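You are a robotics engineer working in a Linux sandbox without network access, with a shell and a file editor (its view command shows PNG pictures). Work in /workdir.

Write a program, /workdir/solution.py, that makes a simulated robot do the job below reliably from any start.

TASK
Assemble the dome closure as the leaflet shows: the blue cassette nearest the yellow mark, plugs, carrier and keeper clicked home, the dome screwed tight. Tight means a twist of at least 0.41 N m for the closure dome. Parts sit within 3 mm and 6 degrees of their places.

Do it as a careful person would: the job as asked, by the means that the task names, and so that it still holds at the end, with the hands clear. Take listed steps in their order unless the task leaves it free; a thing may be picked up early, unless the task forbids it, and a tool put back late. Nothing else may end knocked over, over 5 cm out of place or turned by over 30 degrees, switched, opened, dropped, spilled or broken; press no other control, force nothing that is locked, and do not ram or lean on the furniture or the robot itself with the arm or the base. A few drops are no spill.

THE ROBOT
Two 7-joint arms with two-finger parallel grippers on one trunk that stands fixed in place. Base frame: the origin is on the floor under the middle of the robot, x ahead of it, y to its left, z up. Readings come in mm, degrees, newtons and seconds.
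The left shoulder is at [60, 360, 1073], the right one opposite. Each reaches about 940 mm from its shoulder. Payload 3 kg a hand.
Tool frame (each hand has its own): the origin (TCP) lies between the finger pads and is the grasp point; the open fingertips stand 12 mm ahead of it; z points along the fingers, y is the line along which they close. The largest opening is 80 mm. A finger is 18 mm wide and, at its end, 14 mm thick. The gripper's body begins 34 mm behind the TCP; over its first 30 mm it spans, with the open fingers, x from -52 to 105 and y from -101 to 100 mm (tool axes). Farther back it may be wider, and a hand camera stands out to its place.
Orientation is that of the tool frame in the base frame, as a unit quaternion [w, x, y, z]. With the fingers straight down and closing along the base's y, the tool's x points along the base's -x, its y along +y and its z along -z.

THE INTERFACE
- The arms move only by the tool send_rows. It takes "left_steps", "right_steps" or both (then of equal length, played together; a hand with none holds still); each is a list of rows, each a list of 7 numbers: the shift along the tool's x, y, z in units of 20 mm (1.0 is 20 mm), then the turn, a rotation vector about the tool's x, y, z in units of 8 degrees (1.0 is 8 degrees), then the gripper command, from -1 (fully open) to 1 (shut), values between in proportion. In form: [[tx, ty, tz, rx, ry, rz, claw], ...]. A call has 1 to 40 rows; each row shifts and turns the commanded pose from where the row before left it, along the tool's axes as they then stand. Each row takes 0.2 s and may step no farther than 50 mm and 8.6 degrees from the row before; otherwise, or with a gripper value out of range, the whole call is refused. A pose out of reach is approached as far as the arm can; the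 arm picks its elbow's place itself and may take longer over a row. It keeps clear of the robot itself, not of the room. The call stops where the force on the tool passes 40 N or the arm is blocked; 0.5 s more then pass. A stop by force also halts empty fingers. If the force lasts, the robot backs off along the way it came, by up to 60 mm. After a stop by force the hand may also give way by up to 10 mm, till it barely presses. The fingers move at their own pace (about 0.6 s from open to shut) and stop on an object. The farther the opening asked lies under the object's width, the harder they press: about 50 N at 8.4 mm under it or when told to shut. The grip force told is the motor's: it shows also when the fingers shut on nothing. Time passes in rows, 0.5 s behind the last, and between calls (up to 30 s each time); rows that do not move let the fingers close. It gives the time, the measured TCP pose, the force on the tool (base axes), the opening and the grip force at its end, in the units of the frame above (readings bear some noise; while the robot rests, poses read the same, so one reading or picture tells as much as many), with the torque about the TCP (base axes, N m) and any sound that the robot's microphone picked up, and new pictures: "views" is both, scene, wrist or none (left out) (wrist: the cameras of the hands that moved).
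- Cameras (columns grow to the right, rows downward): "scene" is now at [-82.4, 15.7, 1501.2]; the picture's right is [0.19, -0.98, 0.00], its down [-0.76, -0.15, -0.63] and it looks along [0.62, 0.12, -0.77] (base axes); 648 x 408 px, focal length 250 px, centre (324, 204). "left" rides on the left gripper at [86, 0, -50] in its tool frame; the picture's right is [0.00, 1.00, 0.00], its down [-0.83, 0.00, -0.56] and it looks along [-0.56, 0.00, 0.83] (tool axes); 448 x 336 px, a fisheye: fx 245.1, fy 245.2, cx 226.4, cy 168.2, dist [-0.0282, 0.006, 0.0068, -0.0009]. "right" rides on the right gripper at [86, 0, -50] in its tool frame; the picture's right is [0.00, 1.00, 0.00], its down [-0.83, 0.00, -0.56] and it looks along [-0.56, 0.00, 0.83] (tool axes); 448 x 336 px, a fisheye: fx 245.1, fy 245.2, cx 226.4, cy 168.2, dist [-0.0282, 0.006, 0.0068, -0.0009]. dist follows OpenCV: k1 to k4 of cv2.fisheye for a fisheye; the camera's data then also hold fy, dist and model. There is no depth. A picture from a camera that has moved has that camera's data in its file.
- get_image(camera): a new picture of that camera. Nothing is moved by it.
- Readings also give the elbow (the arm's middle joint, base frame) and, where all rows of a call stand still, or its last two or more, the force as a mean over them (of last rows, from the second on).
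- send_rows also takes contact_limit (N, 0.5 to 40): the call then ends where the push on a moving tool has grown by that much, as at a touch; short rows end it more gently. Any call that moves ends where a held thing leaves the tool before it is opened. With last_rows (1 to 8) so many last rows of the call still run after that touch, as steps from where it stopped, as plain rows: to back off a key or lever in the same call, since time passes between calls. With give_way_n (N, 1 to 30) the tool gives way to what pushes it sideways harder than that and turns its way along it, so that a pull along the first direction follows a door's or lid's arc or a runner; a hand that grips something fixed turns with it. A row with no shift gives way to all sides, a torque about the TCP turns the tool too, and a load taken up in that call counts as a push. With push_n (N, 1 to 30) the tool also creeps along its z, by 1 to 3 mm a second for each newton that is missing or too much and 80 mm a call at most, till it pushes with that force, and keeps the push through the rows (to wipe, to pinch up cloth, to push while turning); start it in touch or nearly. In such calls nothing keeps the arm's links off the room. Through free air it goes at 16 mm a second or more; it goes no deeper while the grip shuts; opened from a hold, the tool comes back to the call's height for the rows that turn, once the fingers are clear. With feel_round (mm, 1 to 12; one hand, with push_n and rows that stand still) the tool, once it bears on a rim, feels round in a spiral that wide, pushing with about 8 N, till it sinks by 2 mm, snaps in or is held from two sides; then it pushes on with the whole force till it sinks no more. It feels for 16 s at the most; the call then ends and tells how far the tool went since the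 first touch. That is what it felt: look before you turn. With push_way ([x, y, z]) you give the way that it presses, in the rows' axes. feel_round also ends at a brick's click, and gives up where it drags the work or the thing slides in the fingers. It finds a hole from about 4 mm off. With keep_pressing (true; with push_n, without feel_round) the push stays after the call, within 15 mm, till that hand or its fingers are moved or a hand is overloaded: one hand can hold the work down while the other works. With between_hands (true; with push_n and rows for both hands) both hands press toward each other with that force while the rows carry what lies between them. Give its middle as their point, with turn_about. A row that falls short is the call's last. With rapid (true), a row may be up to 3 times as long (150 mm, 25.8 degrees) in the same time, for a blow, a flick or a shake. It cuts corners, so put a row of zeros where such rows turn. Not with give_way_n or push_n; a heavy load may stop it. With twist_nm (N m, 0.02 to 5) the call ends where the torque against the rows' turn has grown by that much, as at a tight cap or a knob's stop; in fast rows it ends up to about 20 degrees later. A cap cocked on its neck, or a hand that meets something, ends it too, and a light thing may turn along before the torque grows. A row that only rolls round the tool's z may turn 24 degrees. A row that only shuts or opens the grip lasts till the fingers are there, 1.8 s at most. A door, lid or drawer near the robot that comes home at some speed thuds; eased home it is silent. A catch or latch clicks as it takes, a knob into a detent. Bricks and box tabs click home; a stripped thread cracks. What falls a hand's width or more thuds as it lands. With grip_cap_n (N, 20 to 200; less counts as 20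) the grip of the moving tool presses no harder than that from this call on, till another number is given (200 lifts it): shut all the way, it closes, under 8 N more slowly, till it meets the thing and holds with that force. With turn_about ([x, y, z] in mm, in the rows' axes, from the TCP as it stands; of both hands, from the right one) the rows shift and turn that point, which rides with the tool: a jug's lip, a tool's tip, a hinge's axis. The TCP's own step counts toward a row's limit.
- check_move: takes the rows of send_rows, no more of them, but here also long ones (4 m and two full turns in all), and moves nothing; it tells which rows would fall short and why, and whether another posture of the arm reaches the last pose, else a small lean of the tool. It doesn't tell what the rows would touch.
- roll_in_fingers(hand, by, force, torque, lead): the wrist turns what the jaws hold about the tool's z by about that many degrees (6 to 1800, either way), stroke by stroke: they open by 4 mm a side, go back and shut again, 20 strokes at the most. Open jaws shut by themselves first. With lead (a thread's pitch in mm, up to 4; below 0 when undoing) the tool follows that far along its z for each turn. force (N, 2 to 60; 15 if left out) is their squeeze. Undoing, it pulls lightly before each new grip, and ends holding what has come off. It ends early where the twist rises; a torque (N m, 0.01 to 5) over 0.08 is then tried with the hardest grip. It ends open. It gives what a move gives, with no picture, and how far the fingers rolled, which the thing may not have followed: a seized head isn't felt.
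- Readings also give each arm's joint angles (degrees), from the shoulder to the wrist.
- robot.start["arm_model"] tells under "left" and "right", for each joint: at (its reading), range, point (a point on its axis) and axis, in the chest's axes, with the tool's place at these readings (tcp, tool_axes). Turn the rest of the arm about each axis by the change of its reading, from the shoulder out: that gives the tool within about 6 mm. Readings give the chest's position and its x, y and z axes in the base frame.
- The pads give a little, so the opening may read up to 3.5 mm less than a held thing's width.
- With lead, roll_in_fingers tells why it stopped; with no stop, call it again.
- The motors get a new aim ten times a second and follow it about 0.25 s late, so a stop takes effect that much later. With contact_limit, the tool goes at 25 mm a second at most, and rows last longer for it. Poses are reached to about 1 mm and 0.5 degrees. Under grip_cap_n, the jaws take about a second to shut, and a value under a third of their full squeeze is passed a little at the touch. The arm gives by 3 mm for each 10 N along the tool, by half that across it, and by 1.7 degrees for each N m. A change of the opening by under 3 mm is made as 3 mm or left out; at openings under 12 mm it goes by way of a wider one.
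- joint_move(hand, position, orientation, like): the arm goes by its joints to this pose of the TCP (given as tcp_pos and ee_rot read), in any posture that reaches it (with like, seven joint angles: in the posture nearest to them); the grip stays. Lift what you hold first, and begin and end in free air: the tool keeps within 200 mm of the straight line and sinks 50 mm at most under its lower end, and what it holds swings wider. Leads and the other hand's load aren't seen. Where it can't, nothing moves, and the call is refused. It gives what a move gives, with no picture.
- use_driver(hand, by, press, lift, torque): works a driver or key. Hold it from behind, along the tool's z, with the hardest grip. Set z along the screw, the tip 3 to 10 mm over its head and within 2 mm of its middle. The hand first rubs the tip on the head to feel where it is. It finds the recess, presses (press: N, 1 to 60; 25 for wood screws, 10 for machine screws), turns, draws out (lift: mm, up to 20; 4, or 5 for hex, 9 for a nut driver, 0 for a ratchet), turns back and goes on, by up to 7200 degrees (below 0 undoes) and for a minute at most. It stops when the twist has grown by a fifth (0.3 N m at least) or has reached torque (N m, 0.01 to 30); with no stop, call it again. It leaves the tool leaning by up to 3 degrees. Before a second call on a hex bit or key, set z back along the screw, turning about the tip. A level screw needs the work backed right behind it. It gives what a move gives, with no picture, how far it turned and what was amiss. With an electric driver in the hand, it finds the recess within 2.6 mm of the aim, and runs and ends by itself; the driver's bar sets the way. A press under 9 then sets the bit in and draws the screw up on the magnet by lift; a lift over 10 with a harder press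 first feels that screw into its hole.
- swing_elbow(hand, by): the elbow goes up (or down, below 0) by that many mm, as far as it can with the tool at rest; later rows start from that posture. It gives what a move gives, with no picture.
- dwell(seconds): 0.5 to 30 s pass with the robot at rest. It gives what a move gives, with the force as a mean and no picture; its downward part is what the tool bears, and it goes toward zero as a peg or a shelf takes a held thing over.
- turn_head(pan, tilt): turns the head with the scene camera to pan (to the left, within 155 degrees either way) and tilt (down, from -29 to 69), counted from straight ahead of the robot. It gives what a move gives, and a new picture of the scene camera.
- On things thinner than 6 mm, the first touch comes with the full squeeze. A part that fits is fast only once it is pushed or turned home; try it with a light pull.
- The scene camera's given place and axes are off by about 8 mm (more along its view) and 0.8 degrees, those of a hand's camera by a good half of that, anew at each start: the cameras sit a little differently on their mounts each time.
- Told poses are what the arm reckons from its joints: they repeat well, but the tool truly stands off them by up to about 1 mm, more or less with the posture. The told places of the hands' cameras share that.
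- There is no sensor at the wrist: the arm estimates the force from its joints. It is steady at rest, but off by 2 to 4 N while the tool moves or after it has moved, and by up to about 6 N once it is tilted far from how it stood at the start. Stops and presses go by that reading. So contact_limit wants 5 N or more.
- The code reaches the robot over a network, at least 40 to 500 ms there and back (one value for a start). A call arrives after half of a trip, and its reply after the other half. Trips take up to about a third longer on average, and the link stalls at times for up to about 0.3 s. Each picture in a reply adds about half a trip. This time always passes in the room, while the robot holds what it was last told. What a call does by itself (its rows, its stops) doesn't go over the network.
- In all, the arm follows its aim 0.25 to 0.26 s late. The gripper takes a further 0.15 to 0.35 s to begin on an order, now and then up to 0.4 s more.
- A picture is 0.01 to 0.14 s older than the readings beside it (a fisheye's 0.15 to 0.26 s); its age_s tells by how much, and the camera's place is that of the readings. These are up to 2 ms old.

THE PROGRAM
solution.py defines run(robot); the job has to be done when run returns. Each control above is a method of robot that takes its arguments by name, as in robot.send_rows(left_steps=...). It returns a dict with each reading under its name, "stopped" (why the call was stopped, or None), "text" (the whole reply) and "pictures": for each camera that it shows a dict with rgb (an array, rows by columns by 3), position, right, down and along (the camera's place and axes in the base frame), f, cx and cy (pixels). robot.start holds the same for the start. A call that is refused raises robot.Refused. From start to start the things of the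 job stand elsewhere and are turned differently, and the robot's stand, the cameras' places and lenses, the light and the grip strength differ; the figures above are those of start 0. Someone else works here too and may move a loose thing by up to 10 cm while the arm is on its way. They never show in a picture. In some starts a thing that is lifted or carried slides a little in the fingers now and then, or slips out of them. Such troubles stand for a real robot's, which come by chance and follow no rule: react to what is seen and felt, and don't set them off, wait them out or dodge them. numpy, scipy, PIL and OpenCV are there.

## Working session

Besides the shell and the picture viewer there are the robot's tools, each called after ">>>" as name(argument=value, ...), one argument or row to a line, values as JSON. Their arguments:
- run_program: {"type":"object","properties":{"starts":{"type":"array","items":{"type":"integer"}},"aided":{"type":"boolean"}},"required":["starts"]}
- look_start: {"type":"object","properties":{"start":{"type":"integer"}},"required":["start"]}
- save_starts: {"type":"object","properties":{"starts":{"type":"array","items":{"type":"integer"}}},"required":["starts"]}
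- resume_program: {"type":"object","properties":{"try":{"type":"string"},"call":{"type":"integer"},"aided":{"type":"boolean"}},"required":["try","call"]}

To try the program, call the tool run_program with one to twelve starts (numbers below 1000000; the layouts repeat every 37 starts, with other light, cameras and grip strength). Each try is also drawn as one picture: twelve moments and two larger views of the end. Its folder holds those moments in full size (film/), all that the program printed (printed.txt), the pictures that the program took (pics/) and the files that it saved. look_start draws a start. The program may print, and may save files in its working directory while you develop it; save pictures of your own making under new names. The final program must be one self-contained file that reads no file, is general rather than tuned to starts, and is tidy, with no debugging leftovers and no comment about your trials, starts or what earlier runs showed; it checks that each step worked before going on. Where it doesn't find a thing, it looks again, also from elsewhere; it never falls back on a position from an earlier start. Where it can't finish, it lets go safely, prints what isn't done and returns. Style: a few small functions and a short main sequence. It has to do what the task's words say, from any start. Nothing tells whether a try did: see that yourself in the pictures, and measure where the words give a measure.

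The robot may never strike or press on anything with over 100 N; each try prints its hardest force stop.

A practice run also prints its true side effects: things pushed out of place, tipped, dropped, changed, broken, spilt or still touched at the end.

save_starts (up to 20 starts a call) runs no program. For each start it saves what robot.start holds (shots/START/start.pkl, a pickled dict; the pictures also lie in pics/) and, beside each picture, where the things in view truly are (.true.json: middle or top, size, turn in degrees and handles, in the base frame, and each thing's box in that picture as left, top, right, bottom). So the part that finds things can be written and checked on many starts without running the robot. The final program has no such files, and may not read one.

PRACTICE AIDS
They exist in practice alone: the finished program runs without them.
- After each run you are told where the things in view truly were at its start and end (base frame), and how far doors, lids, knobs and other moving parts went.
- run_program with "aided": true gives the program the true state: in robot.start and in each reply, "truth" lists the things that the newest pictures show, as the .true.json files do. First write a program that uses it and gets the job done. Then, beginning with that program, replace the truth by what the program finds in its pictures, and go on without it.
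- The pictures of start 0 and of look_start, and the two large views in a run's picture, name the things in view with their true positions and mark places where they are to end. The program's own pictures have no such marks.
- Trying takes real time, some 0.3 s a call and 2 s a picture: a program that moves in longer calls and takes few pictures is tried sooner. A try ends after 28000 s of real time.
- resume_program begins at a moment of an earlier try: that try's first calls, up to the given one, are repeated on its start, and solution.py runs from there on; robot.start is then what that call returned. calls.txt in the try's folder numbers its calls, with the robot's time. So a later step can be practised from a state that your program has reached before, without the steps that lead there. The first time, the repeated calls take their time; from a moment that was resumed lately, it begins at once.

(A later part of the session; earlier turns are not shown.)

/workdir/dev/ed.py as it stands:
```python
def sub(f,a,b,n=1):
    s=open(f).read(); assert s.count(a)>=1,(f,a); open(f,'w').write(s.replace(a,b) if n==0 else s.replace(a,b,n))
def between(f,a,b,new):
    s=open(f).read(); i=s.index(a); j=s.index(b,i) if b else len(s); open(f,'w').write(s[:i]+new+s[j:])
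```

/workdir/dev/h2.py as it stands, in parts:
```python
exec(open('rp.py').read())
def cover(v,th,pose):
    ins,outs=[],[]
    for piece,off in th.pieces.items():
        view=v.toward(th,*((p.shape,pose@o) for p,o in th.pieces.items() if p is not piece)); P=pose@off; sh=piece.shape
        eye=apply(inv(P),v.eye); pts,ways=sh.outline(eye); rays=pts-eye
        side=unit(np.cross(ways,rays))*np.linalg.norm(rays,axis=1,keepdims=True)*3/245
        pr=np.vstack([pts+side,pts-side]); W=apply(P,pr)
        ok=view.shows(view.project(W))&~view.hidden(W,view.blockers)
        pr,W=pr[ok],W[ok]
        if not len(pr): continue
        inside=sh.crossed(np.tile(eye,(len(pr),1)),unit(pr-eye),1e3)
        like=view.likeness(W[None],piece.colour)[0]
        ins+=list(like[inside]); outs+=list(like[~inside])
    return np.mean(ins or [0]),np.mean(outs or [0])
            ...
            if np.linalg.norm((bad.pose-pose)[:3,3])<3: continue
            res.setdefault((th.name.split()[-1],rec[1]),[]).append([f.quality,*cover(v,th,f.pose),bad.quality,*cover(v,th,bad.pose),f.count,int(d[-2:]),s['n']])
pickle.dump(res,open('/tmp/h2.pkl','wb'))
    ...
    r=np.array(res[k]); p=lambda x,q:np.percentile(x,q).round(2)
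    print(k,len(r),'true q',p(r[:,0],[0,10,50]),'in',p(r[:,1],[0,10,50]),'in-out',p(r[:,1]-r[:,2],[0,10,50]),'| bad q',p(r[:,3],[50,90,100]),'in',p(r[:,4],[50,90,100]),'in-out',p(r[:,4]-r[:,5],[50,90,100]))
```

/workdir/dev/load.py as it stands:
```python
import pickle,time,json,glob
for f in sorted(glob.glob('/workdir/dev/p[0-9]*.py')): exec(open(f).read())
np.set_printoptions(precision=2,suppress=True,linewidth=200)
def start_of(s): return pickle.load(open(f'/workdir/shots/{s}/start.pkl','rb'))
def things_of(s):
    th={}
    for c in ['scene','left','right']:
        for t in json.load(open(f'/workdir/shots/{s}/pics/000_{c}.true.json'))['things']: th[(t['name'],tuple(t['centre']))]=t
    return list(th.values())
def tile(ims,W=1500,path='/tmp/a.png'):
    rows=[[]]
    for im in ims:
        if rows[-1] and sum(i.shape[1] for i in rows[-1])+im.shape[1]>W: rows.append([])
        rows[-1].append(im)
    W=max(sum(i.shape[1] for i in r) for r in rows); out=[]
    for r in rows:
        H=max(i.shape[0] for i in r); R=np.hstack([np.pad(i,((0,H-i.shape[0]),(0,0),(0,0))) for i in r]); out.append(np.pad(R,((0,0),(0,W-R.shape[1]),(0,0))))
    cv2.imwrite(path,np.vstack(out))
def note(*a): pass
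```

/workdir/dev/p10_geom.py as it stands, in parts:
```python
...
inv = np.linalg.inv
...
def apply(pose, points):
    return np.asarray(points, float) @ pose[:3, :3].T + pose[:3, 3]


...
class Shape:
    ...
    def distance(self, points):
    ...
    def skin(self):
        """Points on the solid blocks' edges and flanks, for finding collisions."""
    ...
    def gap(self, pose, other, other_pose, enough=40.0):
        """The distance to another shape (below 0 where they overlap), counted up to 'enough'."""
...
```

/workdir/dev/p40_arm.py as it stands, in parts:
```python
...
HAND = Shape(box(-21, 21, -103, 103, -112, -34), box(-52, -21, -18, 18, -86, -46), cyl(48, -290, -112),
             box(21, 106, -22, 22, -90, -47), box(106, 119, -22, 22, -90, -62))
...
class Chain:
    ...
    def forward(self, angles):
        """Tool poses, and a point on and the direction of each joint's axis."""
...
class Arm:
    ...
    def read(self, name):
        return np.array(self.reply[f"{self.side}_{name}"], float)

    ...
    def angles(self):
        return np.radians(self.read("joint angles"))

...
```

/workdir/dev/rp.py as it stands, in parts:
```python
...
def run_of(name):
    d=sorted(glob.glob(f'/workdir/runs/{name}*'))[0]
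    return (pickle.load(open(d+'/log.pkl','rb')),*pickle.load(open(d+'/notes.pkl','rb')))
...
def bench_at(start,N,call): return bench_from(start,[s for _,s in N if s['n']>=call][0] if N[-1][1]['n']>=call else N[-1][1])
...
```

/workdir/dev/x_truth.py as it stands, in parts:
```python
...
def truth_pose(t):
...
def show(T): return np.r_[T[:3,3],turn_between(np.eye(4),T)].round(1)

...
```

```bash
cd /workdir/dev; python - <<'EOF'
from ed import *
between('h2.py','def cover','rng=','')
sub('h2.py','[f.quality,*cover(v,th,f.pose),bad.quality,*cover(v,th,bad.pose),f.count,int(d[-2:]),s[\'n\']]',"[f.quality,bad.quality,np.linalg.norm((apply(f.pose,th.shape.mid)-rec[4][0]['centre'])[:2]),f.count,int(d[-2:]),s['n']]")
between('h2.py',"    print(k,len(r)",None,"    print(k,len(r),'true q',p(r[:,0],[0,10,50]),'| bad q',p(r[:,1],[50,90,100]),'err',p(r[:,2],[50,90,100]),r[r[:,0].argmin(),3:])\n")
EOF
export OMP_NUM_THREADS=1 OPENBLAS_NUM_THREADS=1; time python h2.py 030
```

```text
('base', 'found') 55 true q [0.45 0.49 0.61] | bad q [0.11 0.18 0.27] err [0.6  1.16 1.53] [597.  43. 126.]
('base', 'tracked') 54 true q [0.44 0.49 0.61] | bad q [0.12 0.23 0.35] err [0.61 1.4  1.66] [499.  46. 103.]
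('carrier', 'found') 8 true q [0.39 0.48 0.58] | bad q [0.13 0.2  0.24] err [1.33 1.67 2.05] [336.  45. 155.]
('carrier', 'tracked') 8 true q [0.41 0.44 0.58] | bad q [0.12 0.24 0.26] err [0.86 1.14 1.37] [271.  46. 242.]
('cassette', 'found') 1 true q [0.87 0.87 0.87] | bad q [0.13 0.13 0.13] err [0.56 0.56 0.56] [135.  46. 379.]
('cassette', 'tracked') 1 true q [0.85 0.85 0.85] | bad q [0.14 0.14 0.14] err [0.49 0.49 0.49] [110.  46. 382.]
('dome', 'found') 7 true q [0.5  0.58 0.74] | bad q [0.04 0.27 0.41] err [0.57 0.93 1.09] [ 86.  45. 283.]
('dome', 'tracked') 7 true q [0.44 0.45 0.61] | bad q [0.06 0.19 0.36] err [0.75 1.57 1.75] [ 76.  37. 267.]
('keeper', 'found') 5 true q [0.49 0.55 0.79] | bad q [0.03 0.12 0.18] err [0.47 0.72 0.81] [112.  44. 407.]
('keeper', 'tracked') 5 true q [0.51 0.54 0.64] | bad q [0.14 0.27 0.3 ] err [0.63 1.01 1.08] [143.  42. 211.]
('plug', 'found') 32 true q [0.49 0.57 0.7 ] | bad q [0.03 0.12 0.16] err [0.57 0.98 1.45] [137.  44. 101.]
('plug', 'tracked') 29 true q [0.29 0.45 0.6 ] | bad q [0.04 0.17 0.32] err [0.76 1.25 1.83] [144.  38. 252.]
('ring', 'found') 10 true q [0.59 0.65 0.68] | bad q [0.08 0.16 0.21] err [0.79 1.09 1.45] [340.  45.  38.]
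('ring', 'tracked') 9 true q [0.6  0.61 0.65] | bad q [0.08 0.11 0.15] err [0.85 1.12 1.21] [293.  37.  41.]
('stand', 'found') 15 true q [0.69 0.69 0.73] | bad q [0.16 0.23 0.26] err [0.54 1.09 1.27] [406.  46. 301.]
('stand', 'tracked') 15 true q [0.57 0.61 0.7 ] | bad q [0.17 0.27 0.32] err [0.64 1.08 1.12] [337.  45. 220.]
real	1m46.695s
user	1m41.961s
sys	0m1.757s
```

```bash
cd /workdir/dev; python - <<'EOF'
exec(open('/workdir/dev/rp.py').read())
L,start,N=run_of('030_start38')
b=bench_at(start,N,59); a=b.arms[0]
for c in (59,60,76,77,78):
    a.reply=L[c-1][2]; print(c,show(a.pose),a.reply['stopped'],L[c-1][1].get('contact_limit'),len(L[c-1][1]['left_steps']),[(t.name[:6],round(HAND.gap(a.pose,t.shape,t.pose),1)) for t in b.things if HAND.gap(a.pose,t.shape,t.pose)<30], a.read('contact_force'))
    print([(t['name'][:6],t['centre'],t['tilt']) for t in a.reply.get('truth') if 'splice' in t['name']])
print(L[59][2]['text'][:900])
EOF
```

```text
59 [ 615.3  341.2  805.2   54.2 -143.5   13.6] None None 1 [('leafle', np.float64(13.1))] [-4.9 -4.5 14.7]
[('blue s', [487.0, 245.0, 788.0], 0), ('orange', [516.0, 276.0, 788.0], 0), ('green ', [458.0, 215.0, 788.0], 0)]
60 [ 609.   333.9  788.4   52.3 -144.3   12.6] stopped in row 3 (left hand): the force on the tool changed by as much as was asked; the commanded pose now lies on the row's line, as far along as the tool got 15 3 [('leafle', np.float64(13.3))] [ 0.9  0.2 -0.1]
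[('blue s', [487.0, 245.0, 788.0], 0), ('orange', [516.0, 276.0, 788.0], 0), ('green ', [458.0, 215.0, 788.0], 0)]
76 [ 615.7  341.   802.3   50.3 -143.2   13.2] None None 1 [('leafle', np.float64(10.1))] [-0.8 -3.5  8.1]
[('blue s', [487.0, 245.0, 788.0], 0), ('orange', [516.0, 276.0, 788.0], 0), ('green ', [458.0, 215.0, 788.0], 0)]
77 [ 607.6  334.   781.6   50.4 -143.8   12.6] None 15 3 [('leafle', np.float64(9.7))] [-2.2 -5.9 12.6]
[('blue s', [487.0, 245.0, 788.0], 0), ('orange', [516.0, 276.0, 788.0], 0), ('green ', [458.0, 215.0, 788.0], 0)]
78 [ 595.9  325.7  757.7   49.6 -143.5   12.9] None 12 6 [('leafle', np.float64(9.5)), ('orange', np.float64(29.2))] [-5.1 -6.6 18.3]
[('blue s', [487.0, 245.0, 788.0], 0), ('orange', [516.0, 276.0, 788.0], 0), ('green ', [458.0, 215.0, 788.0], 0)]
t: 158.9
left_tcp_pos: [609.0, 333.9, 788.4]
left_ee_rot: [-0.225, -0.331, 0.913, -0.08]
left_contact_force: [0.9, 0.2, -0.1]
left_torque: [-0.08, 0.25, -0.1]
left_width: 38.3
left_grip_force: 0.0
left_joint angles: [-0.3, 37.3, -1.7, 107.5, 20.4, 59.5, 23.8]
left_elbow: [317.1, 363.9, 1275.0]
right_tcp_pos: [299.5, -460.0, 1130.7]
right_ee_rot: [0.001, 0.002, 1.0, 0.002]
right_contact_force: [1.0, -0.8, -0.5]
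right_torque: [0.08, 0.15, 0.05]
right_width: 16.8
right_grip_force: 0.1
right_joint angles: [-4.9, -58.7, -13.0, 155.5, -10.9, 82.7, -10.1]
right_elbow: [-169.1, -358.8, 1306.0]
left joints allow a turn about the tool's z of: [280.0, -110.0]
chest position: [-0.3, -0.2, 1072.9]
chest axes: [[1.0, 0.0, 0.0003], [0.0, 1.0, 0.0003], [-0.0003, -0.0003, 1.0]]
head pan, tilt: [14.0, 49.8]
stopped in row 3 (left hand): the force on the tool changed by as much as was asked; the commanded 
```

```bash
cd /workdir/dev; python - <<'EOF'
exec(open('/workdir/dev/rp.py').read())
L,start,N=run_of('030_start38')
b=bench_at(start,N,59); a=b.arms[0]; lf=b.leaflet
tr=truth_pose(dict(name='leaflet',centre=[815,330,873],yaw=-40,tilt=0))[1]
print(show(lf.pose),show(tr),show(inv(tr)@lf.pose))
for c in (56,57,58,59,60,76,77,78,79,80,81,82):
    a.reply=L[c-1][2]; J=a.chain.forward(a.angles[None])[1][0]
    P=apply(a.pose,HAND.skin); d=lf.shape.distance(apply(inv(tr),P)); 
    print(c,a.read('contact_force'),round(d.min(),1),HAND.skin[d.argmin()],lf.shape.distance(apply(inv(tr),J[3:])),apply(inv(a.pose),J[4]),apply(inv(tr),J[4]))
EOF
ls ../runs/030_start38/film | head -20
```

```text
[758.4 263.4 740.  -28.2  10.8 -41.1] [752.6 255.7 740.  -28.3  10.3 -39.1] [-0.5  8.4  4.7 -0.   0.9 -1.8]
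56 [-1.1  0.7 -1.6] 8.0 [-52.  18. -86.] [494.75 135.57 135.57  61.56] [  79.45   38.   -207.15] [-194.06 -135.57  277.71]
57 [-4.5 -6.5 16.4] -0.2 [-52.  18. -46.] [485.82 132.23 132.23  54.4 ] [  78.8    36.5  -206.38] [-193.35 -132.23  252.84]
58 [-5.  -4.5 14.6] -0.4 [-52.  18. -46.] [485.9  132.32 132.32  54.16] [  79.19   37.1  -207.06] [-193.26 -132.32  252.8 ]
59 [-4.9 -4.5 14.7] -0.4 [-52.  18. -46.] [485.9  132.32 132.32  54.16] [  79.19   37.1  -207.06] [-193.26 -132.32  252.8 ]
60 [ 0.9  0.2 -0.1] -0.2 [-52.  18. -46.] [480.03 133.4  133.4   55.16] [  79.68   35.89 -206.11] [-190.6  -133.4   232.52]
76 [-0.8 -3.5  8.1] -1.4 [-52.  18. -46.] [479.67 126.86 126.86  50.77] [  81.13   34.13 -207.01] [-187.21 -126.86  252.82]
77 [-2.2 -5.9 12.6] -1.8 [-52.  18. -46.] [474.52 128.25 128.25  51.21] [  80.85   33.25 -206.32] [-187.72 -128.25  227.93]
78 [-5.1 -6.6 18.3] -1.9 [-52.    18.   -52.67] [466.04 127.12 127.12  50.6 ] [  81.44   30.91 -206.71] [-188.92 -127.12  201.39]
79 [-4.5 -7.6 17.1] -2.0 [-52.    18.   -52.67] [465.89 126.46 126.46  50.11] [  81.24   31.38 -207.43] [-189.16 -126.46  202.31]
80 [-4.3 -7.6 16.4] -2.2 [-52.    18.   -52.67] [465.78 126.45 126.45  50.  ] [  81.85   31.5  -206.5 ] [-190.   -126.45  201.2 ]
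81 [ 2.7 -0.1 -1.9] 7.9 [ -46.36   12.42 -270.22] [483.26 133.47 133.47  62.7 ] [  82.26   31.68 -206.72] [-191.9  -133.47  240.39]
82 [ 2.8 -0.3 -1.5] 7.3 [ -46.36   12.42 -270.22] [483.14 132.85 132.85  62.03] [  82.24   32.18 -206.77] [-192.54 -132.85  240.74]
00_0s.png
01_36s.png
02_53s.png
03_75s.png
04_134s.png
05_166s.png
06_215s.png
07_254s.png
08_319s.png
09_398s.png
10_469s.png
11_580s.png
```

```bash
cd /workdir/dev; ls; cat build.sh; cat p00_head.py p10_geom.py p20_parts.py
```

```text
build.sh
c1.py
c2.py
c3.py
e1.py
e2.py
e3.py
e4.py
ed.py
f1.py
f2.py
f3.py
f4.py
f5.py
f6.py
fake.py
h1.py
h2.py
h3.py
h4.py
kin0.py
lg.py
lib0.py
load.py
m1.pkl
m1.py
m2.py
m3.pkl
m3.py
m4.py
m5.py
meas.py
mkres.py
o.sh
p00_head.py
p10_geom.py
p20_parts.py
p30_vision.py
p40_arm.py
p50_plan.py
p55_find.py
p60_bench.py
p70_steps.py
p80_screw.py
q1.py
q2.py
rp.py
sh2.py
sheet.py
sv.py
sv2.py
t1.py
t10.py
t11.py
t12.py
t13.py
t2.py
t3.py
t4.py
t5.py
t6.py
t7.py
t8.py
t9.py
vis0.py
x1.py
x2.py
x3.py
x4.py
x5.py
x_lib.py
x_log.py
x_res.py
x_truth.py
#!/bin/bash
# build.sh [extra files]  -> solution.py
cd /workdir/dev; cat p[0-9]*.py "$@" > ../solution.py; python -m py_compile ../solution.py && rm -rf ../__pycache__
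"""Assembles the dome closure: ring, plugs, carrier, cassettes, keeper, dome."""
from collections import namedtuple
from contextlib import suppress
from copy import copy
from functools import cached_property, lru_cache, reduce
from itertools import islice, permutations, product

import cv2
import numpy as np
from scipy.fft import irfft2, rfft2
from scipy.spatial.transform import Rotation


# ---------------------------------------------------------------- geometry
# Lengths are in mm, angles in degrees; a pose is a 4 x 4 matrix.

TABLE = 740.0
UP = np.array([0.0, 0.0, 1.0])
inv = np.linalg.inv


def unit(v):
    v = np.asarray(v, float)
    return v / np.maximum(np.linalg.norm(v, axis=-1, keepdims=True), 1e-9)


def shift(x=0.0, y=0.0, z=0.0):
    pose = np.eye(4)
    pose[:3, 3] = x, y, z
    return pose


def turn(x=0.0, y=0.0, z=0.0):
    pose = np.eye(4)
    pose[:3, :3] = cv2.Rodrigues(np.radians([float(x), float(y), float(z)]))[0]
    return pose


def nudge(six):
    return shift(*six[:3]) @ turn(*six[3:6])


def turn_between(a, b):
    """Rotation vector that takes pose a to pose b, in a's axes."""
    return Rotation.from_matrix(a[:3, :3].T @ b[:3, :3]).as_rotvec(degrees=True)


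def apply(pose, points):
    return np.asarray(points, float) @ pose[:3, :3].T + pose[:3, 3]


def lifted(pose, height):
    return shift(z=height) @ pose


def lean(pose):
    """How far a tool's fingers are from pointing straight down."""
    return np.degrees(np.arccos(np.clip(-pose[..., 2, 2], -1, 1)))


def box(x0, x1, y0, y1, z0, z1, solid=True, seen=True):
    low, high = np.array([x0, y0, z0], float), np.array([x1, y1, z1], float)
    return Block(False, (low + high) / 2, np.abs(high - low) / 2, solid, seen)


def cyl(r, z0, z1, x=0.0, y=0.0, solid=True, seen=True):
    return Block(True, np.array([x, y, (z0 + z1) / 2]), np.array([r, r, (z1 - z0) / 2]), solid, seen)


Block = namedtuple("Block", "round mid half solid seen")


class Shape:
    """Boxes and upright cylinders, added or cut away in turn; 'seen' ones give edges to match."""

    def __init__(self, *blocks):
        self.blocks = blocks
        low = np.min([b.mid - b.half for b in blocks], axis=0)
        high = np.max([b.mid + b.half for b in blocks], axis=0)
        self.mid, self.half = (low + high) / 2, (high - low) / 2
        self.cell = max(self.half.max() / 14, 1.2)

    def distance(self, points):
        result = np.full(points.shape[:-1], 1e6)
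        for b in self.blocks:
            d = np.abs(points - b.mid)
            if b.round:
                parts = [np.hypot(d[..., 0], d[..., 1]) - b.half[0], d[..., 2] - b.half[2]]
            else:
                parts = [d[..., i] - b.half[i] for i in range(3)]
            d = np.sqrt(sum(np.maximum(p, 0) ** 2 for p in parts)) + np.minimum(reduce(np.maximum, parts), 0)
            result = np.minimum(result, d) if b.solid else np.maximum(result, -d)
        return result

    def _spread(self, length):
        n = max(int(length / min(0.8 * self.cell, 2.5)), 1)
        return (np.arange(n) + 0.5) / n * 2 - 1

    @cached_property
    def creases(self):
        """Points on the sharp outer edges, and the edges' directions there."""
        points, ways = [], []
        for b in (b for b in self.blocks if b.seen):
            if b.round:
                for end, a in product((-1, 1), np.pi * self._spread(2 * np.pi * b.half[0])):
                    points.append(b.mid + b.half * [np.cos(a), np.sin(a), end])
                    ways.append([-np.sin(a), np.cos(a), 0])
                continue
            for axis, s, t in product(range(3), (-1, 1), (-1, 1)):
                for u in self._spread(2 * b.half[axis]):
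                    points.append(b.mid + b.half * np.roll([u, s, t], axis))
                    ways.append(np.eye(3)[axis])
        points, ways = np.array(points), np.array(ways)
        a = unit(np.cross(ways, UP) + np.abs(ways[:, 2:]) * [1, 0, 0])
        b = np.cross(ways, a)
        filled = sum(self.distance(points + 0.2 * (s * a + t * b)) < 0 for s, t in product((-1, 1), repeat=2))
        return points[filled == 1], ways[filled == 1]

    @cached_property
    def skin(self):
        """Points on the solid blocks' edges and flanks, for finding collisions."""
        points = []
        for b in (b for b in self.blocks if b.solid):
            if b.round:
                angles, heights = np.arange(24) * np.pi / 12, np.linspace(-1, 1, 2 + int(b.half[2] / 10))
                points += [b.mid + b.half * [np.cos(a), np.sin(a), h] for a, h in product(angles, heights)]
            else:
                points += [b.mid + b.half * np.roll([u, s, t], axis) for axis, s, t in product(range(3), (-1, 1), (-1, 1))
                           for u in np.linspace(-1, 1, 3 + int(b.half[axis] / 5))]
        return np.array(points)

    @cached_property
    def cloud(self):
        """Points that lie densely over the whole surface, for drawing silhouettes."""
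        grid = np.stack(np.meshgrid(*(np.linspace(m - h, m + h, 2 + int(3 * h / self.cell))
                                      for m, h in zip(self.mid, self.half - 0.2))), -1).reshape(-1, 3)
        return grid[np.abs(self.distance(grid) / self.cell + 0.4) < 0.4]

    def gap(self, pose, other, other_pose, enough=40.0):
        """The distance to another shape (below 0 where they overlap), counted up to 'enough'."""
        result, relative = enough, inv(other_pose) @ pose
        for a, b, a_in_b in ((self, other, relative), (other, self, inv(relative))):
            points = apply(a_in_b, a.skin)
            near = (np.abs(points - b.mid) < b.half + result).all(1)
            result = b.distance(points[near]).min(initial=result)
        return result

    def outline(self, eye):
        """The creases, and the cylinders' flanks as seen from the eye."""
        points, ways = map(list, self.creases)
        for b in (b for b in self.blocks if b.round and b.solid and b.seen):
            d = eye[:2] - b.mid[:2]
            if np.hypot(*d) > 1.05 * b.half[0]:
                for side, u in product((-1, 1), self._spread(2 * b.half[2])):
                    a = np.arctan2(d[1], d[0]) + side * np.arccos(b.half[0] / np.hypot(*d))
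                    points.append(b.mid + b.half * [np.cos(a), np.sin(a), u])
                    ways.append(UP)
        return np.array(points), np.array(ways)

    def crossed(self, starts, ways, reach):
        """Whether each ray passes through the shape within its reach."""
        ways = np.where(np.abs(ways) < 1e-9, 1e-9, ways)
        a, b = (self.mid - self.half - starts) / ways, (self.mid + self.half - starts) / ways
        enter = np.maximum(np.minimum(a, b).max(1), 0)
        leave = np.minimum(np.maximum(a, b).min(1), reach)
        hit = enter < leave
        depth = enter[hit, None] + (leave - enter)[hit, None] * np.linspace(0.02, 1, 40) ** 1.6
        hit[hit] = (self.distance(starts[hit, None] + depth[..., None] * ways[hit, None]) < -0.12).any(1)
        return hit


# ---------------------------------------------------------------- the parts
# Each part's frame has its origin under its middle and stands as the part is assembled.
# The base's lugs lie along its x; its yellow mark is on the -y side.

BASE = Shape(
    cyl(45, 0, 16, seen=False), cyl(53, 16, 23.6, seen=False), cyl(42, 23.6, 42, seen=False),
    box(-57, 57, -11, 11, 4, 23.6, seen=False), box(-93, 93, -11, 11, 4, 23.6),
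    cyl(3.9, 4, 23.6, x=82.1, solid=False), cyl(3.9, 4, 23.6, x=-82.1, solid=False),
    cyl(40, 42, 44.3), box(-32.2, 32.2, -18.2, 18.2, 44.3, 52), box(-30.5, 30.5, -16.5, 16.5, 44.3, 52, solid=False),
    *(cyl(r, 44.3, 51.2, y=y, solid=r > 8) for y in (-29, 29) for r in (9.2, 7.2)))
RING = Shape(cyl(49, 0, 8), cyl(42.9, 0, 8, solid=False))
PLUG = Shape(cyl(6, 0, 7.9), cyl(7.95, 7.9, 21.5))
CARRIER = Shape(box(-29, 29, -15, 15, 0, 67.6), box(-21.1, 21.1, -15, 15, 9.5, 67.6, solid=False))
CASSETTE = Shape(box(-24.5, 24.5, -3, 3, 0, 79.8))
KEEPER = Shape(box(-27.9, 27.9, -15.4, 15.4, 0, 13.7))
DOME = Shape(cyl(47, 0, 116), cyl(43.7, 0, 112, solid=False), cyl(47, 116, 118, seen=False),
             cyl(41, 118, 125, seen=False), cyl(31, 125, 130, seen=False), cyl(21.9, 130, 144))
STAND = Shape(box(-36, 36, -64, 64, 0, 8), *(box(-28.2, 28.2, y - 6.5, y + 6.5, 8, 26) for y in (-42, 0, 42)))
LEAFLET = Shape(box(-210, 210, 0, 2, 0, 303), box(-210, 210, 2, 80, 40, 290, seen=False))

# The edges of one finger that its hand's camera sees, from the face of its pad.
FINGER_EDGES = np.array([
    [8.59, 1.01, 9.23, 8.69, 8.01, 9.28], [8.79, 9.48, -4.5, 8.55, 9.47, 8.49],
    [-8.93, 1.0, -5.83, -9.05, 6.99, -5.91], [7.0, 8.13, -6.32, -7.0, 8.12, -6.31],
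    [8.84, 9.2, -8.18, 9.8, 15.78, -19.65], [8.74, 14.31, 8.0, 8.73, 14.47, -3.99],
    [9.22, 16.03, -7.35, 9.74, 24.23, -20.49], [-9.46, 9.18, -8.14, -10.39, 14.56, -17.22]]).reshape(-1, 2, 3)
CAMERA_MOUNT = shift(86, 0, -50.6) @ turn(y=-34.2) @ turn(z=90)


class Fingers(Shape):
    """A hand's fingers and body, in its tool frame."""

    def __init__(self, opening):
        self.pad = opening / 2
        steps = ((0, 15.5, -7, 12.2), (7, 22, -16, -7), (11, 27, -36, -16))
        super().__init__(box(-22, 22, -103, 103, -110, -33),
                         *(box(-10, 10, s * (self.pad + a - 0.5), s * (self.pad + b), z0, z1)
                           for s in (-1, 1) for a, b, z0, z1 in steps))

    def outline(self, eye):
        ends = FINGER_EDGES + [0, self.pad, 0]
        a, b = np.concatenate([ends, ends * [1, -1, 1]]).transpose(1, 0, 2)
        t = np.linspace(0, 1, 10)[:, None, None]
        return (a + t * (b - a)).reshape(-1, 3), np.tile(unit(b - a), (10, 1))
```

```bash
cd /workdir/dev; cat p30_vision.py p40_arm.py
```

```text
# ---------------------------------------------------------------- measuring poses in pictures

CREASE = 0.3
Fit = namedtuple("Fit", "pose quality count")


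def sample(image, pixels, how=cv2.INTER_CUBIC):
    p = np.atleast_2d(*np.clip(np.moveaxis(pixels, -1, 0), -1e4, 1e4).astype(np.float32))
    return cv2.remap(image, *p, how, borderMode=cv2.BORDER_REPLICATE)


def tints(rgb):
    """Each pixel's lightness, redness and blueness against the table's, which is warmer than the hand's grey."""
    values = np.log(rgb + 4) @ np.float32([[1 / 12, 1, 0], [1 / 12, -1, -1], [1 / 12, 0, 1]])
    tan = np.median(values[-8:-2, 150:300], (0, 1)) + np.float32([0, 0.11, -0.17])
    for reach in (0.12, 0.06):
        near = (np.linalg.norm((values - tan)[..., 1:], axis=2) < reach) & (values[..., 0] > tan[0] - 0.2)
        tan = np.median(values[near], 0) if near.sum() > 1000 else tan
    return np.maximum(values - tan, np.float32([-0.3, -9, -9]))


class View:
    """A hand camera's picture with its pose, and the shapes (with their poses) that may hide things in it."""

    def __init__(self, picture, pose, blockers=()):
        self.lens, self.pose, self.eye, self.blockers = picture, pose, pose[:3, 3], list(blockers)
        self.rgb = cv2.GaussianBlur(picture["rgb"].astype(np.float32), (0, 0), 0.7)
        self.tints = tints(self.rgb)

    def toward(self, thing, *blockers):
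        """This view, with all the other things as blockers too."""
        view = copy(self)
        view.blockers = [*self.blockers, *blockers, *((t.shape, t.pose) for t in thing.others)]
        return view

    def project(self, points):
        lens, c = self.lens, (points - self.eye) @ self.pose[:3, :3]
        r = np.hypot(c[..., 0], c[..., 1])
        angle = np.arctan2(r, c[..., 2])
        scale = angle * np.polyval([*lens["dist"][::-1], 1], np.minimum(angle, 1.5) ** 2) / np.maximum(r, 1e-9)
        return c[..., :2] * scale[..., None] * [lens["f"], lens["fy"]] + [lens["cx"], lens["cy"]]

    def shows(self, pixels):
        middle = np.array(self.rgb.shape[1::-1]) / 2
        return (np.abs(pixels - middle) < middle - 4).all(-1) & (np.linalg.norm(pixels - middle, axis=-1) < 240)

    def likeness(self, points, *colours):
        """How much the picture has one of these colours where the points lie, from 0 to 1."""
        seen, best = sample(self.tints, self.project(points)), 0
        for colour in colours:
            scale = np.minimum(np.linalg.norm(seen, axis=-1), 0.6 * np.linalg.norm(colour)) if any(colour) else 0.15
            best = np.maximum(best, 1 / (1 + (np.linalg.norm(seen - colour, axis=-1) / (scale + 1e-6)) ** 4))
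        return best

    def hidden(self, points, blockers):
        ways, reach = unit(self.eye - points), np.linalg.norm(self.eye - points, axis=1)
        result = np.zeros(len(points), bool)
        for shape, pose in blockers:
            result |= shape.crossed(apply(inv(pose), points), ways @ pose[:3, :3], reach)
        return result

    @cached_property
    def depths(self):
        """Roughly how far each pixel sees before one of the known things is in the way."""
        result = np.full(self.rgb.shape[:2], 1e4, np.float32)
        for shape, pose in self.blockers:
            points = apply(pose, shape.cloud)
            pixels, far = self.project(points), np.linalg.norm(points - self.eye, axis=1)
            keep = self.shows(pixels)
            if keep.any():
                own = np.full_like(result, 1e4)
                np.minimum.at(own, tuple(pixels[keep].astype(int).T[::-1]), np.float32(far[keep]))
                dot = int(shape.cell * self.lens["f"] / np.median(far[keep]) * 0.45) * 2 + 3
                result = np.minimum(result, cv2.erode(own, np.ones((dot, dot))))
        return result

    def sees(self, points):
        pixels = self.project(points)
        return self.shows(pixels) & (sample(self.depths, pixels, cv2.INTER_NEAREST) > np.linalg.norm(points - self.eye, axis=-1))

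    def edges(self, shape, pose):
        """The shape's visible edge points (in its frame), their pixels, the edges' normals there, and their weights.

        An edge counts for less where it is foreshortened, and where it is only a crease within the outline.
        """
        eye = apply(inv(pose), self.eye)
        points, ways = shape.outline(eye)
        pixels, rays = self.project(apply(pose, points)), unit(points - eye)
        along = self.project(apply(pose, points + 0.1 * ways)) - pixels
        keep, weights = self.shows(pixels), np.ones(len(points))
        if not isinstance(shape, Fingers):
            keep[keep] = ~self.hidden(apply(pose, points[keep]), [(shape, pose), *self.blockers])
            weights = np.linalg.norm(np.cross(ways, rays), axis=1) * np.where(shape.distance(points + rays) < 0, CREASE, 1)
        return points[keep], pixels[keep], unit(along[keep])[:, ::-1] * [-1, 1], weights[keep]

    def contrast(self, pixels, normals, span):
        """Colour change per pixel along each normal, at half-pixel offsets within the span."""
        offsets = np.arange(-2 * span - 1, 2 * span + 2) / 2
        line = pixels[:, None] + offsets[:, None] * normals[:, None]
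        side = normals[:, None, ::-1] * [1, -1]
        profile = sum(sample(self.rgb, line + k * side) for k in (-1, 0, 1)) / 3
        return offsets[1:-1], np.linalg.norm(profile[:, 2:] - profile[:, :-2], axis=2)


def nearest_edges(offsets, contrast, reach):
    """For each profile, the offset of the likeliest edge and a weight for its strength."""
    before, at, after = contrast[:, :-2], contrast[:, 1:-1], contrast[:, 2:]
    score = at / (at + 15) * ((at > before) & (at >= after)) * np.exp(-0.5 * (offsets[1:-1] / reach) ** 2)
    pick = np.arange(len(score)), score.argmax(1)
    a, b, c = before[pick], at[pick], after[pick]
    fine = np.clip(0.25 * (a - c) / np.minimum(a - 2 * b + c, -1e-6), -0.25, 0.25)
    return offsets[1:-1][pick[1]] + fine, b ** 2 / (b ** 2 + 10 ** 2) * (score[pick] > 0)


def linearise(sights, place, x, span):
    """Contrast profiles across the model's edges, how each edge moves with the six freedoms, and its share."""
    profiles, slopes, shares = [], [], []
    for view, shape, offset in sights:
        points, pixels, normals, weights = view.edges(shape, place(x) @ offset)
        if len(points):
            offsets, contrast = view.contrast(pixels, normals, span)
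            moved = [view.project(apply(place(x + 0.01 * d) @ offset, points)) for d in np.eye(6)]
            profiles.append(contrast)
            slopes.append(((np.array(moved) - pixels) * normals).sum(-1).T / 0.01)
            shares += list(weights)
    return (offsets, np.vstack(profiles), np.vstack(slopes), np.divide(shares, sum(shares))) if profiles else None


def best_guess(offsets, contrast, slopes, shares, slack):
    """Of many random displacements, the one that lays the most model edges on picture edges."""
    peaks = cv2.dilate(contrast, np.ones((1, 5))) <= contrast
    score = cv2.GaussianBlur((peaks * contrast / (contrast + 15)).astype(np.float32), (11, 1), 2.2) * 5.5
    rng, best = np.random.default_rng(0), np.zeros(6)
    for spread in (1.0, 0.25):
        tries = best + rng.normal(size=(2500, 6)) * slack * spread * np.linspace(0, 1.3, 2500)[:, None] ** 0.5
        column = np.clip(np.rint((tries @ slopes.T - offsets[0]) * 2).astype(int), 0, len(offsets) - 1)
        total = score[np.arange(len(score)), column] @ shares - 0.004 * ((tries / slack) ** 2).sum(1)
        best = tries[total.argmax()]
    return best


def refine(sights, pose, frame, slack, search=16, worth=25):
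    """Fits a pose to the edges in the sights (view, shape, offset); slack is its doubt along and about frame's axes.

    Neighbouring edge points err alike, so together they count for no more than 'worth' separate ones.
    """
    slack, rest, x = np.array(slack, float), inv(frame) @ pose, np.zeros(6)

    def place(x):
        return frame @ nudge(x) @ rest

    model = linearise(sights, place, x, search) if search else None
    if model:
        x = best_guess(*model, slack)
    for reach in (2.0, 1.3, 0.9, 0.9):
        model = linearise(sights, place, x, 5)
        if not model:
            return Fit(pose, 0.0, 0)
        found, strength = nearest_edges(*model[:2], reach)
        slopes, shares, step = *model[2:], np.zeros(6)
        for _ in range(5):
            weight = min(worth, len(found)) * shares * strength / reach ** 2
            weight /= (1 + ((slopes @ step - found) / (0.6 * reach)) ** 2) ** 2
            normal = slopes.T @ (slopes * weight[:, None]) + np.diag(slack ** -2)
            step = np.linalg.solve(normal, slopes.T @ (weight * found) - x / slack ** 2)
        x = x + step
    agree = np.abs(slopes @ step - found) < 0.8
    return Fit(place(x), float(shares @ (strength * agree)), len(found))


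# ---------------------------------------------------------------- the arms

DOWN = turn(y=180)
HAND = Shape(box(-21, 21, -103, 103, -112, -34), box(-52, -21, -18, 18, -86, -46), cyl(48, -290, -112),
             box(21, 106, -22, 22, -90, -47), box(106, 119, -22, 22, -90, -62))


class Trouble(Exception):
    """A step did not go as it should."""


class Chain:
    """An arm's kinematics, for many postures at once."""

    def __init__(self, model, chest):
        self.rest = np.radians(model["at"])
        self.low, self.high = np.radians(model["range"]).T
        self.points, self.axes = np.add(model["point"], chest), unit(model["axis"])
        self.tool = shift(*np.add(model["tcp"], chest))
        self.tool[:3, :3] = Rotation.from_matrix(np.transpose(model["tool_axes"])).as_matrix()

    def forward(self, angles):
        """Tool poses, and a point on and the direction of each joint's axis."""
        pose, points, axes = np.tile(np.eye(4), (len(angles), 1, 1)), [], []
        for point, axis, angle in zip(self.points, self.axes, (angles - self.rest).T[..., None, None]):
            points.append(pose[:, :3, :3] @ point + pose[:, :3, 3])
            axes.append(pose[:, :3, :3] @ axis)
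            k = np.cross(np.eye(3), axis)
            pose[:, :3, :3] = pose[:, :3, :3] @ (np.eye(3) + np.sin(angle) * k + (1 - np.cos(angle)) * k @ k)
            pose[:, :3, 3] = points[-1] - pose[:, :3, :3] @ point
        return pose @ self.tool, np.stack(points, 1), np.stack(axes, 1)

    def strain(self, angles):
        """A cost that grows near the joints' limits and as the elbow swings out, and its slope."""
        half = (self.high - self.low) / 2
        u, swing = (angles - self.low) / half - 1, angles * [0, 0, 1, 0, 0, 0, 0]
        return (2 * u ** 8 + 0.1 * u ** 2 + 0.3 * swing ** 2).sum(1), (16 * u ** 7 + 0.2 * u) / half + 0.6 * swing

    def solve(self, goals, angles):
        """Joint angles for the goals, found from the given ones, and their strain (inf if out of reach)."""
        for ease in [0.12] * 30 + [0] * 6:
            pose, points, axes = self.forward(angles)
            twist = Rotation.from_matrix(goals[:, :3, :3] @ pose[:, :3, :3].transpose(0, 2, 1)).as_rotvec()
            error = np.hstack([(goals - pose)[:, :3, 3] / 300, twist])
            moves = np.concatenate([np.cross(axes, pose[:, None, :3, 3] - points) / 300, axes], 2)
            step = -ease * self.strain(angles)[1].clip(-1, 1)
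            rest = error - (step[:, None] @ moves)[:, 0]
            step += (moves @ np.linalg.solve(moves.transpose(0, 2, 1) @ moves + 0.002 * np.eye(6), rest[..., None]))[..., 0]
            step /= np.maximum(1, np.abs(step).max(1, keepdims=True) / 0.5)
            angles = np.clip(angles + step, self.low + 0.12, self.high - 0.12)
        return angles, np.where(np.linalg.norm(error, axis=1) < 0.003, self.strain(angles)[0], np.inf)

    def postures(self, goals):
        """The least strained joint angles for each goal, and that strain."""
        seeds = self.rest * [1, 1, 0, 1, 0, 1, 0] + np.radians([[0] * 6 + [roll] for roll in (-150, -45, 60)])
        angles, strain = self.solve(np.repeat(goals, 3, axis=0), np.tile(seeds, (len(goals), 1)))
        best = np.arange(len(goals)) * 3 + strain.reshape(-1, 3).argmin(1)
        return angles[best], strain[best]


@lru_cache(maxsize=None)
def fingers(opening):
    return Fingers(opening)


def clearance(things, tool, opening, joints=None, load=None):
    """The least distance of a hand, its forearm (given the joints' points) and its load from the things."""
    bodies = [(HAND, tool), (fingers(round(opening)), tool)] + ([(load.shape, tool @ load.in_hand)] if load else [])
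    least = min(apply(tool, HAND.skin)[:, 2].min() - TABLE, 40)
    for thing in (t for t in things if t.pose is not None and t is not load):
        for shape, pose in bodies:
            least = shape.gap(pose, thing.shape, thing.pose, least) if least > 0 else least
        if joints is not None:
            forearm = np.linspace(joints[3], joints[4], 6)
            least = min(least, thing.shape.distance(apply(inv(thing.pose), forearm)).min() - 95, joints[4, 2] - TABLE - 85)
    return least


class Arm:
    """One arm: its readings, its camera and its moves among the things."""

    def __init__(self, robot, side, things):
        self.robot, self.side, self.things, self.reply = robot, side, things, robot.start
        self.chain = Chain(robot.start["arm_model"][side], robot.start["chest position"])
        self.mount, self.opening, self.load, self.clicks = CAMERA_MOUNT, 80.0, None, 0
        self.outward = 1 if side == "left" else -1
        self.home = shift(300, 460 * self.outward, 1130) @ DOWN

    def read(self, name):
        return np.array(self.reply[f"{self.side}_{name}"], float)

    @property
    def pose(self):
        pose = shift(*self.read("tcp_pos"))
        pose[:3, :3] = Rotation.from_quat(np.roll(self.read("ee_rot"), -1)).as_matrix()
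        return pose

    @property
    def width(self):
        return float(self.read("width"))

    @property
    def angles(self):
        return np.radians(self.read("joint angles"))

    def order(self, control, **arguments):
        """Calls one of the robot's controls; returns why it was stopped, if so."""
        try:
            self.reply = control(**arguments)
        except self.robot.Refused as refusal:
            raise Trouble(str(refusal))
        self.clicks += any(word in str(self.reply.get("heard")) for word in ("snap", "click"))
        if self.load:
            self.load.pose = self.pose @ self.load.in_hand
        return self.reply["stopped"]

    def send(self, steps, **options):
        """Plays steps (mm and degrees, in the tool's axes); returns why they were stopped, if so."""
        claw = float(np.clip(1 - self.opening / 40, -1, 1))
        rows = [[*map(float, np.divide(step, [20, 20, 20, 8, 8, 8])), claw] for step in steps]
        return self.order(self.robot.send_rows, **{f"{self.side}_steps": rows}, **options)

    def grip(self, opening, **options):
        self.opening = min(opening, 80.0)
        self.send([np.zeros(6)], **options)
        return self.width

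    def glide(self, *goals, pace=25.0, **options):
        """Moves the tool in straight lines through the goals, by 'pace' mm a row; returns why it stopped, if so."""
        steps = []
        for start, goal in zip((self.pose, *goals), goals):
            way, twist = (inv(start) @ goal)[:3, 3], turn_between(start, goal)
            n = int(max(np.linalg.norm(way) / pace, np.linalg.norm(twist) / 8.4)) + 1
            steps += [np.r_[apply(turn(*-twist * i / n), way), twist] / n for i in range(n)]
        for first in range(0, len(steps), 40):
            if self.send(steps[first:first + 40], **options):
                break
        return self.reply["stopped"]

    def move(self, *goals, **options):
        if self.glide(*goals, **options):
            raise Trouble(self.reply["stopped"])

    def look(self):
        self.send([np.zeros(6)], views="wrist")
        return View(self.reply["pictures"][self.side], self.pose @ self.mount, [(fingers(round(self.width)), self.pose)])

    def headroom(self, tool, joints):
        """How far a pose on the way must be raised to pass everything."""
        for rise in range(0, 330, 15):
            pose = lifted(tool, rise)
            lowest = apply(pose @ self.load.in_hand, self.load.shape.skin)[:, 2].min() if self.load else np.inf
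            if min(lowest, pose[2, 3] - 25) > TABLE + 12 and \
                    clearance(self.things, pose, self.width, joints + rise * UP, self.load) > 18:
                return rise
        raise Trouble("no free way")

    def travel(self, goal, angles=None):
        """Goes straight over the table to the goal, turning as its joints would, no higher than need be."""
        angles = self.chain.postures(goal[None])[0][0] if angles is None else angles
        start = self.pose
        n = 2 + int(max(np.linalg.norm((goal - start)[:3, 3]) / 30, np.abs(angles - self.angles).max() / 0.11))
        path, joints, _ = self.chain.forward(np.linspace(self.angles, angles, n))
        straighten = np.linspace(start[:3, 3], goal[:3, 3], n) - path[:, :3, 3]
        path[:, :3, 3] += straighten
        path[0], path[-1] = start, goal
        floor = path[:, 2, 3] + [self.headroom(*at) for at in zip(path, joints + straighten[:, None])]
        floor = np.maximum(floor, np.maximum(np.r_[floor[1:], 0], np.r_[0, floor[:-1]]))
        path[:, 2, 3] = np.minimum(np.maximum.accumulate(floor), np.maximum.accumulate(floor[::-1])[::-1])
        self.move(path[0], *path, path[-1], pace=35)
        if np.linalg.norm(self.pose[:3] - path[-1][:3], axis=0).clip(max=9) @ [30, 30, 30, 1] > 5:
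            note('SWING', self.side, show(self.pose), show(path[-1]), [l[:300] for l in self.reply['text'].split(chr(10)) if 'reach' in l])
            self.move(lifted(self.pose, 70))
            self.swing(lifted(path[-1], 70), angles)
        self.move(goal, pace=15)

    def swing(self, goal, angles):
        """Goes by the joints, where the rows have left the arm in a posture that falls short."""
        quaternion = np.roll(Rotation.from_matrix(goal[:3, :3]).as_quat(), 1)
        if self.order(self.robot.joint_move, hand=self.side, position=goal[:3, 3].tolist(),
                      orientation=quaternion.tolist(), like=np.degrees(angles).tolist()):
            raise Trouble(self.reply["stopped"])

    @property
    def parked(self):
        return np.linalg.norm((self.pose - self.home)[:3, 3]) < 20

    def park(self):
        if not self.parked:
            self.travel(self.home)

    def calibrate(self):
        """Finds how the camera sits on the hand from the edges of its own fingers, turning from a busy background."""
        for heading in (0, -50, 50, -100, 100):
            if heading:
                self.travel(shift(450, 300 * self.outward, 1080) @ turn(z=heading) @ DOWN)
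            sights = []
            for opening in (20, 50, 80):
                self.grip(opening)
                sights.append((View(self.look().lens, CAMERA_MOUNT), Fingers(self.width), np.eye(4)))
            starts = (CAMERA_MOUNT @ shift(*offset) @ inv(CAMERA_MOUNT)
                      for offset in product((-9, -3, 3, 9), (-9, -3, 3, 9), range(-18, 19, 6)))
            fit = max((refine(sights, start, CAMERA_MOUNT, [4, 4, 4, 0.4, 0.4, 0.4], worth=500) for start in starts),
                      key=lambda f: f.quality)
            if fit.quality > 0.66:
                self.mount = inv(fit.pose) @ CAMERA_MOUNT
                return
        raise Trouble(f"the {self.side} camera doesn't show its fingers")
```

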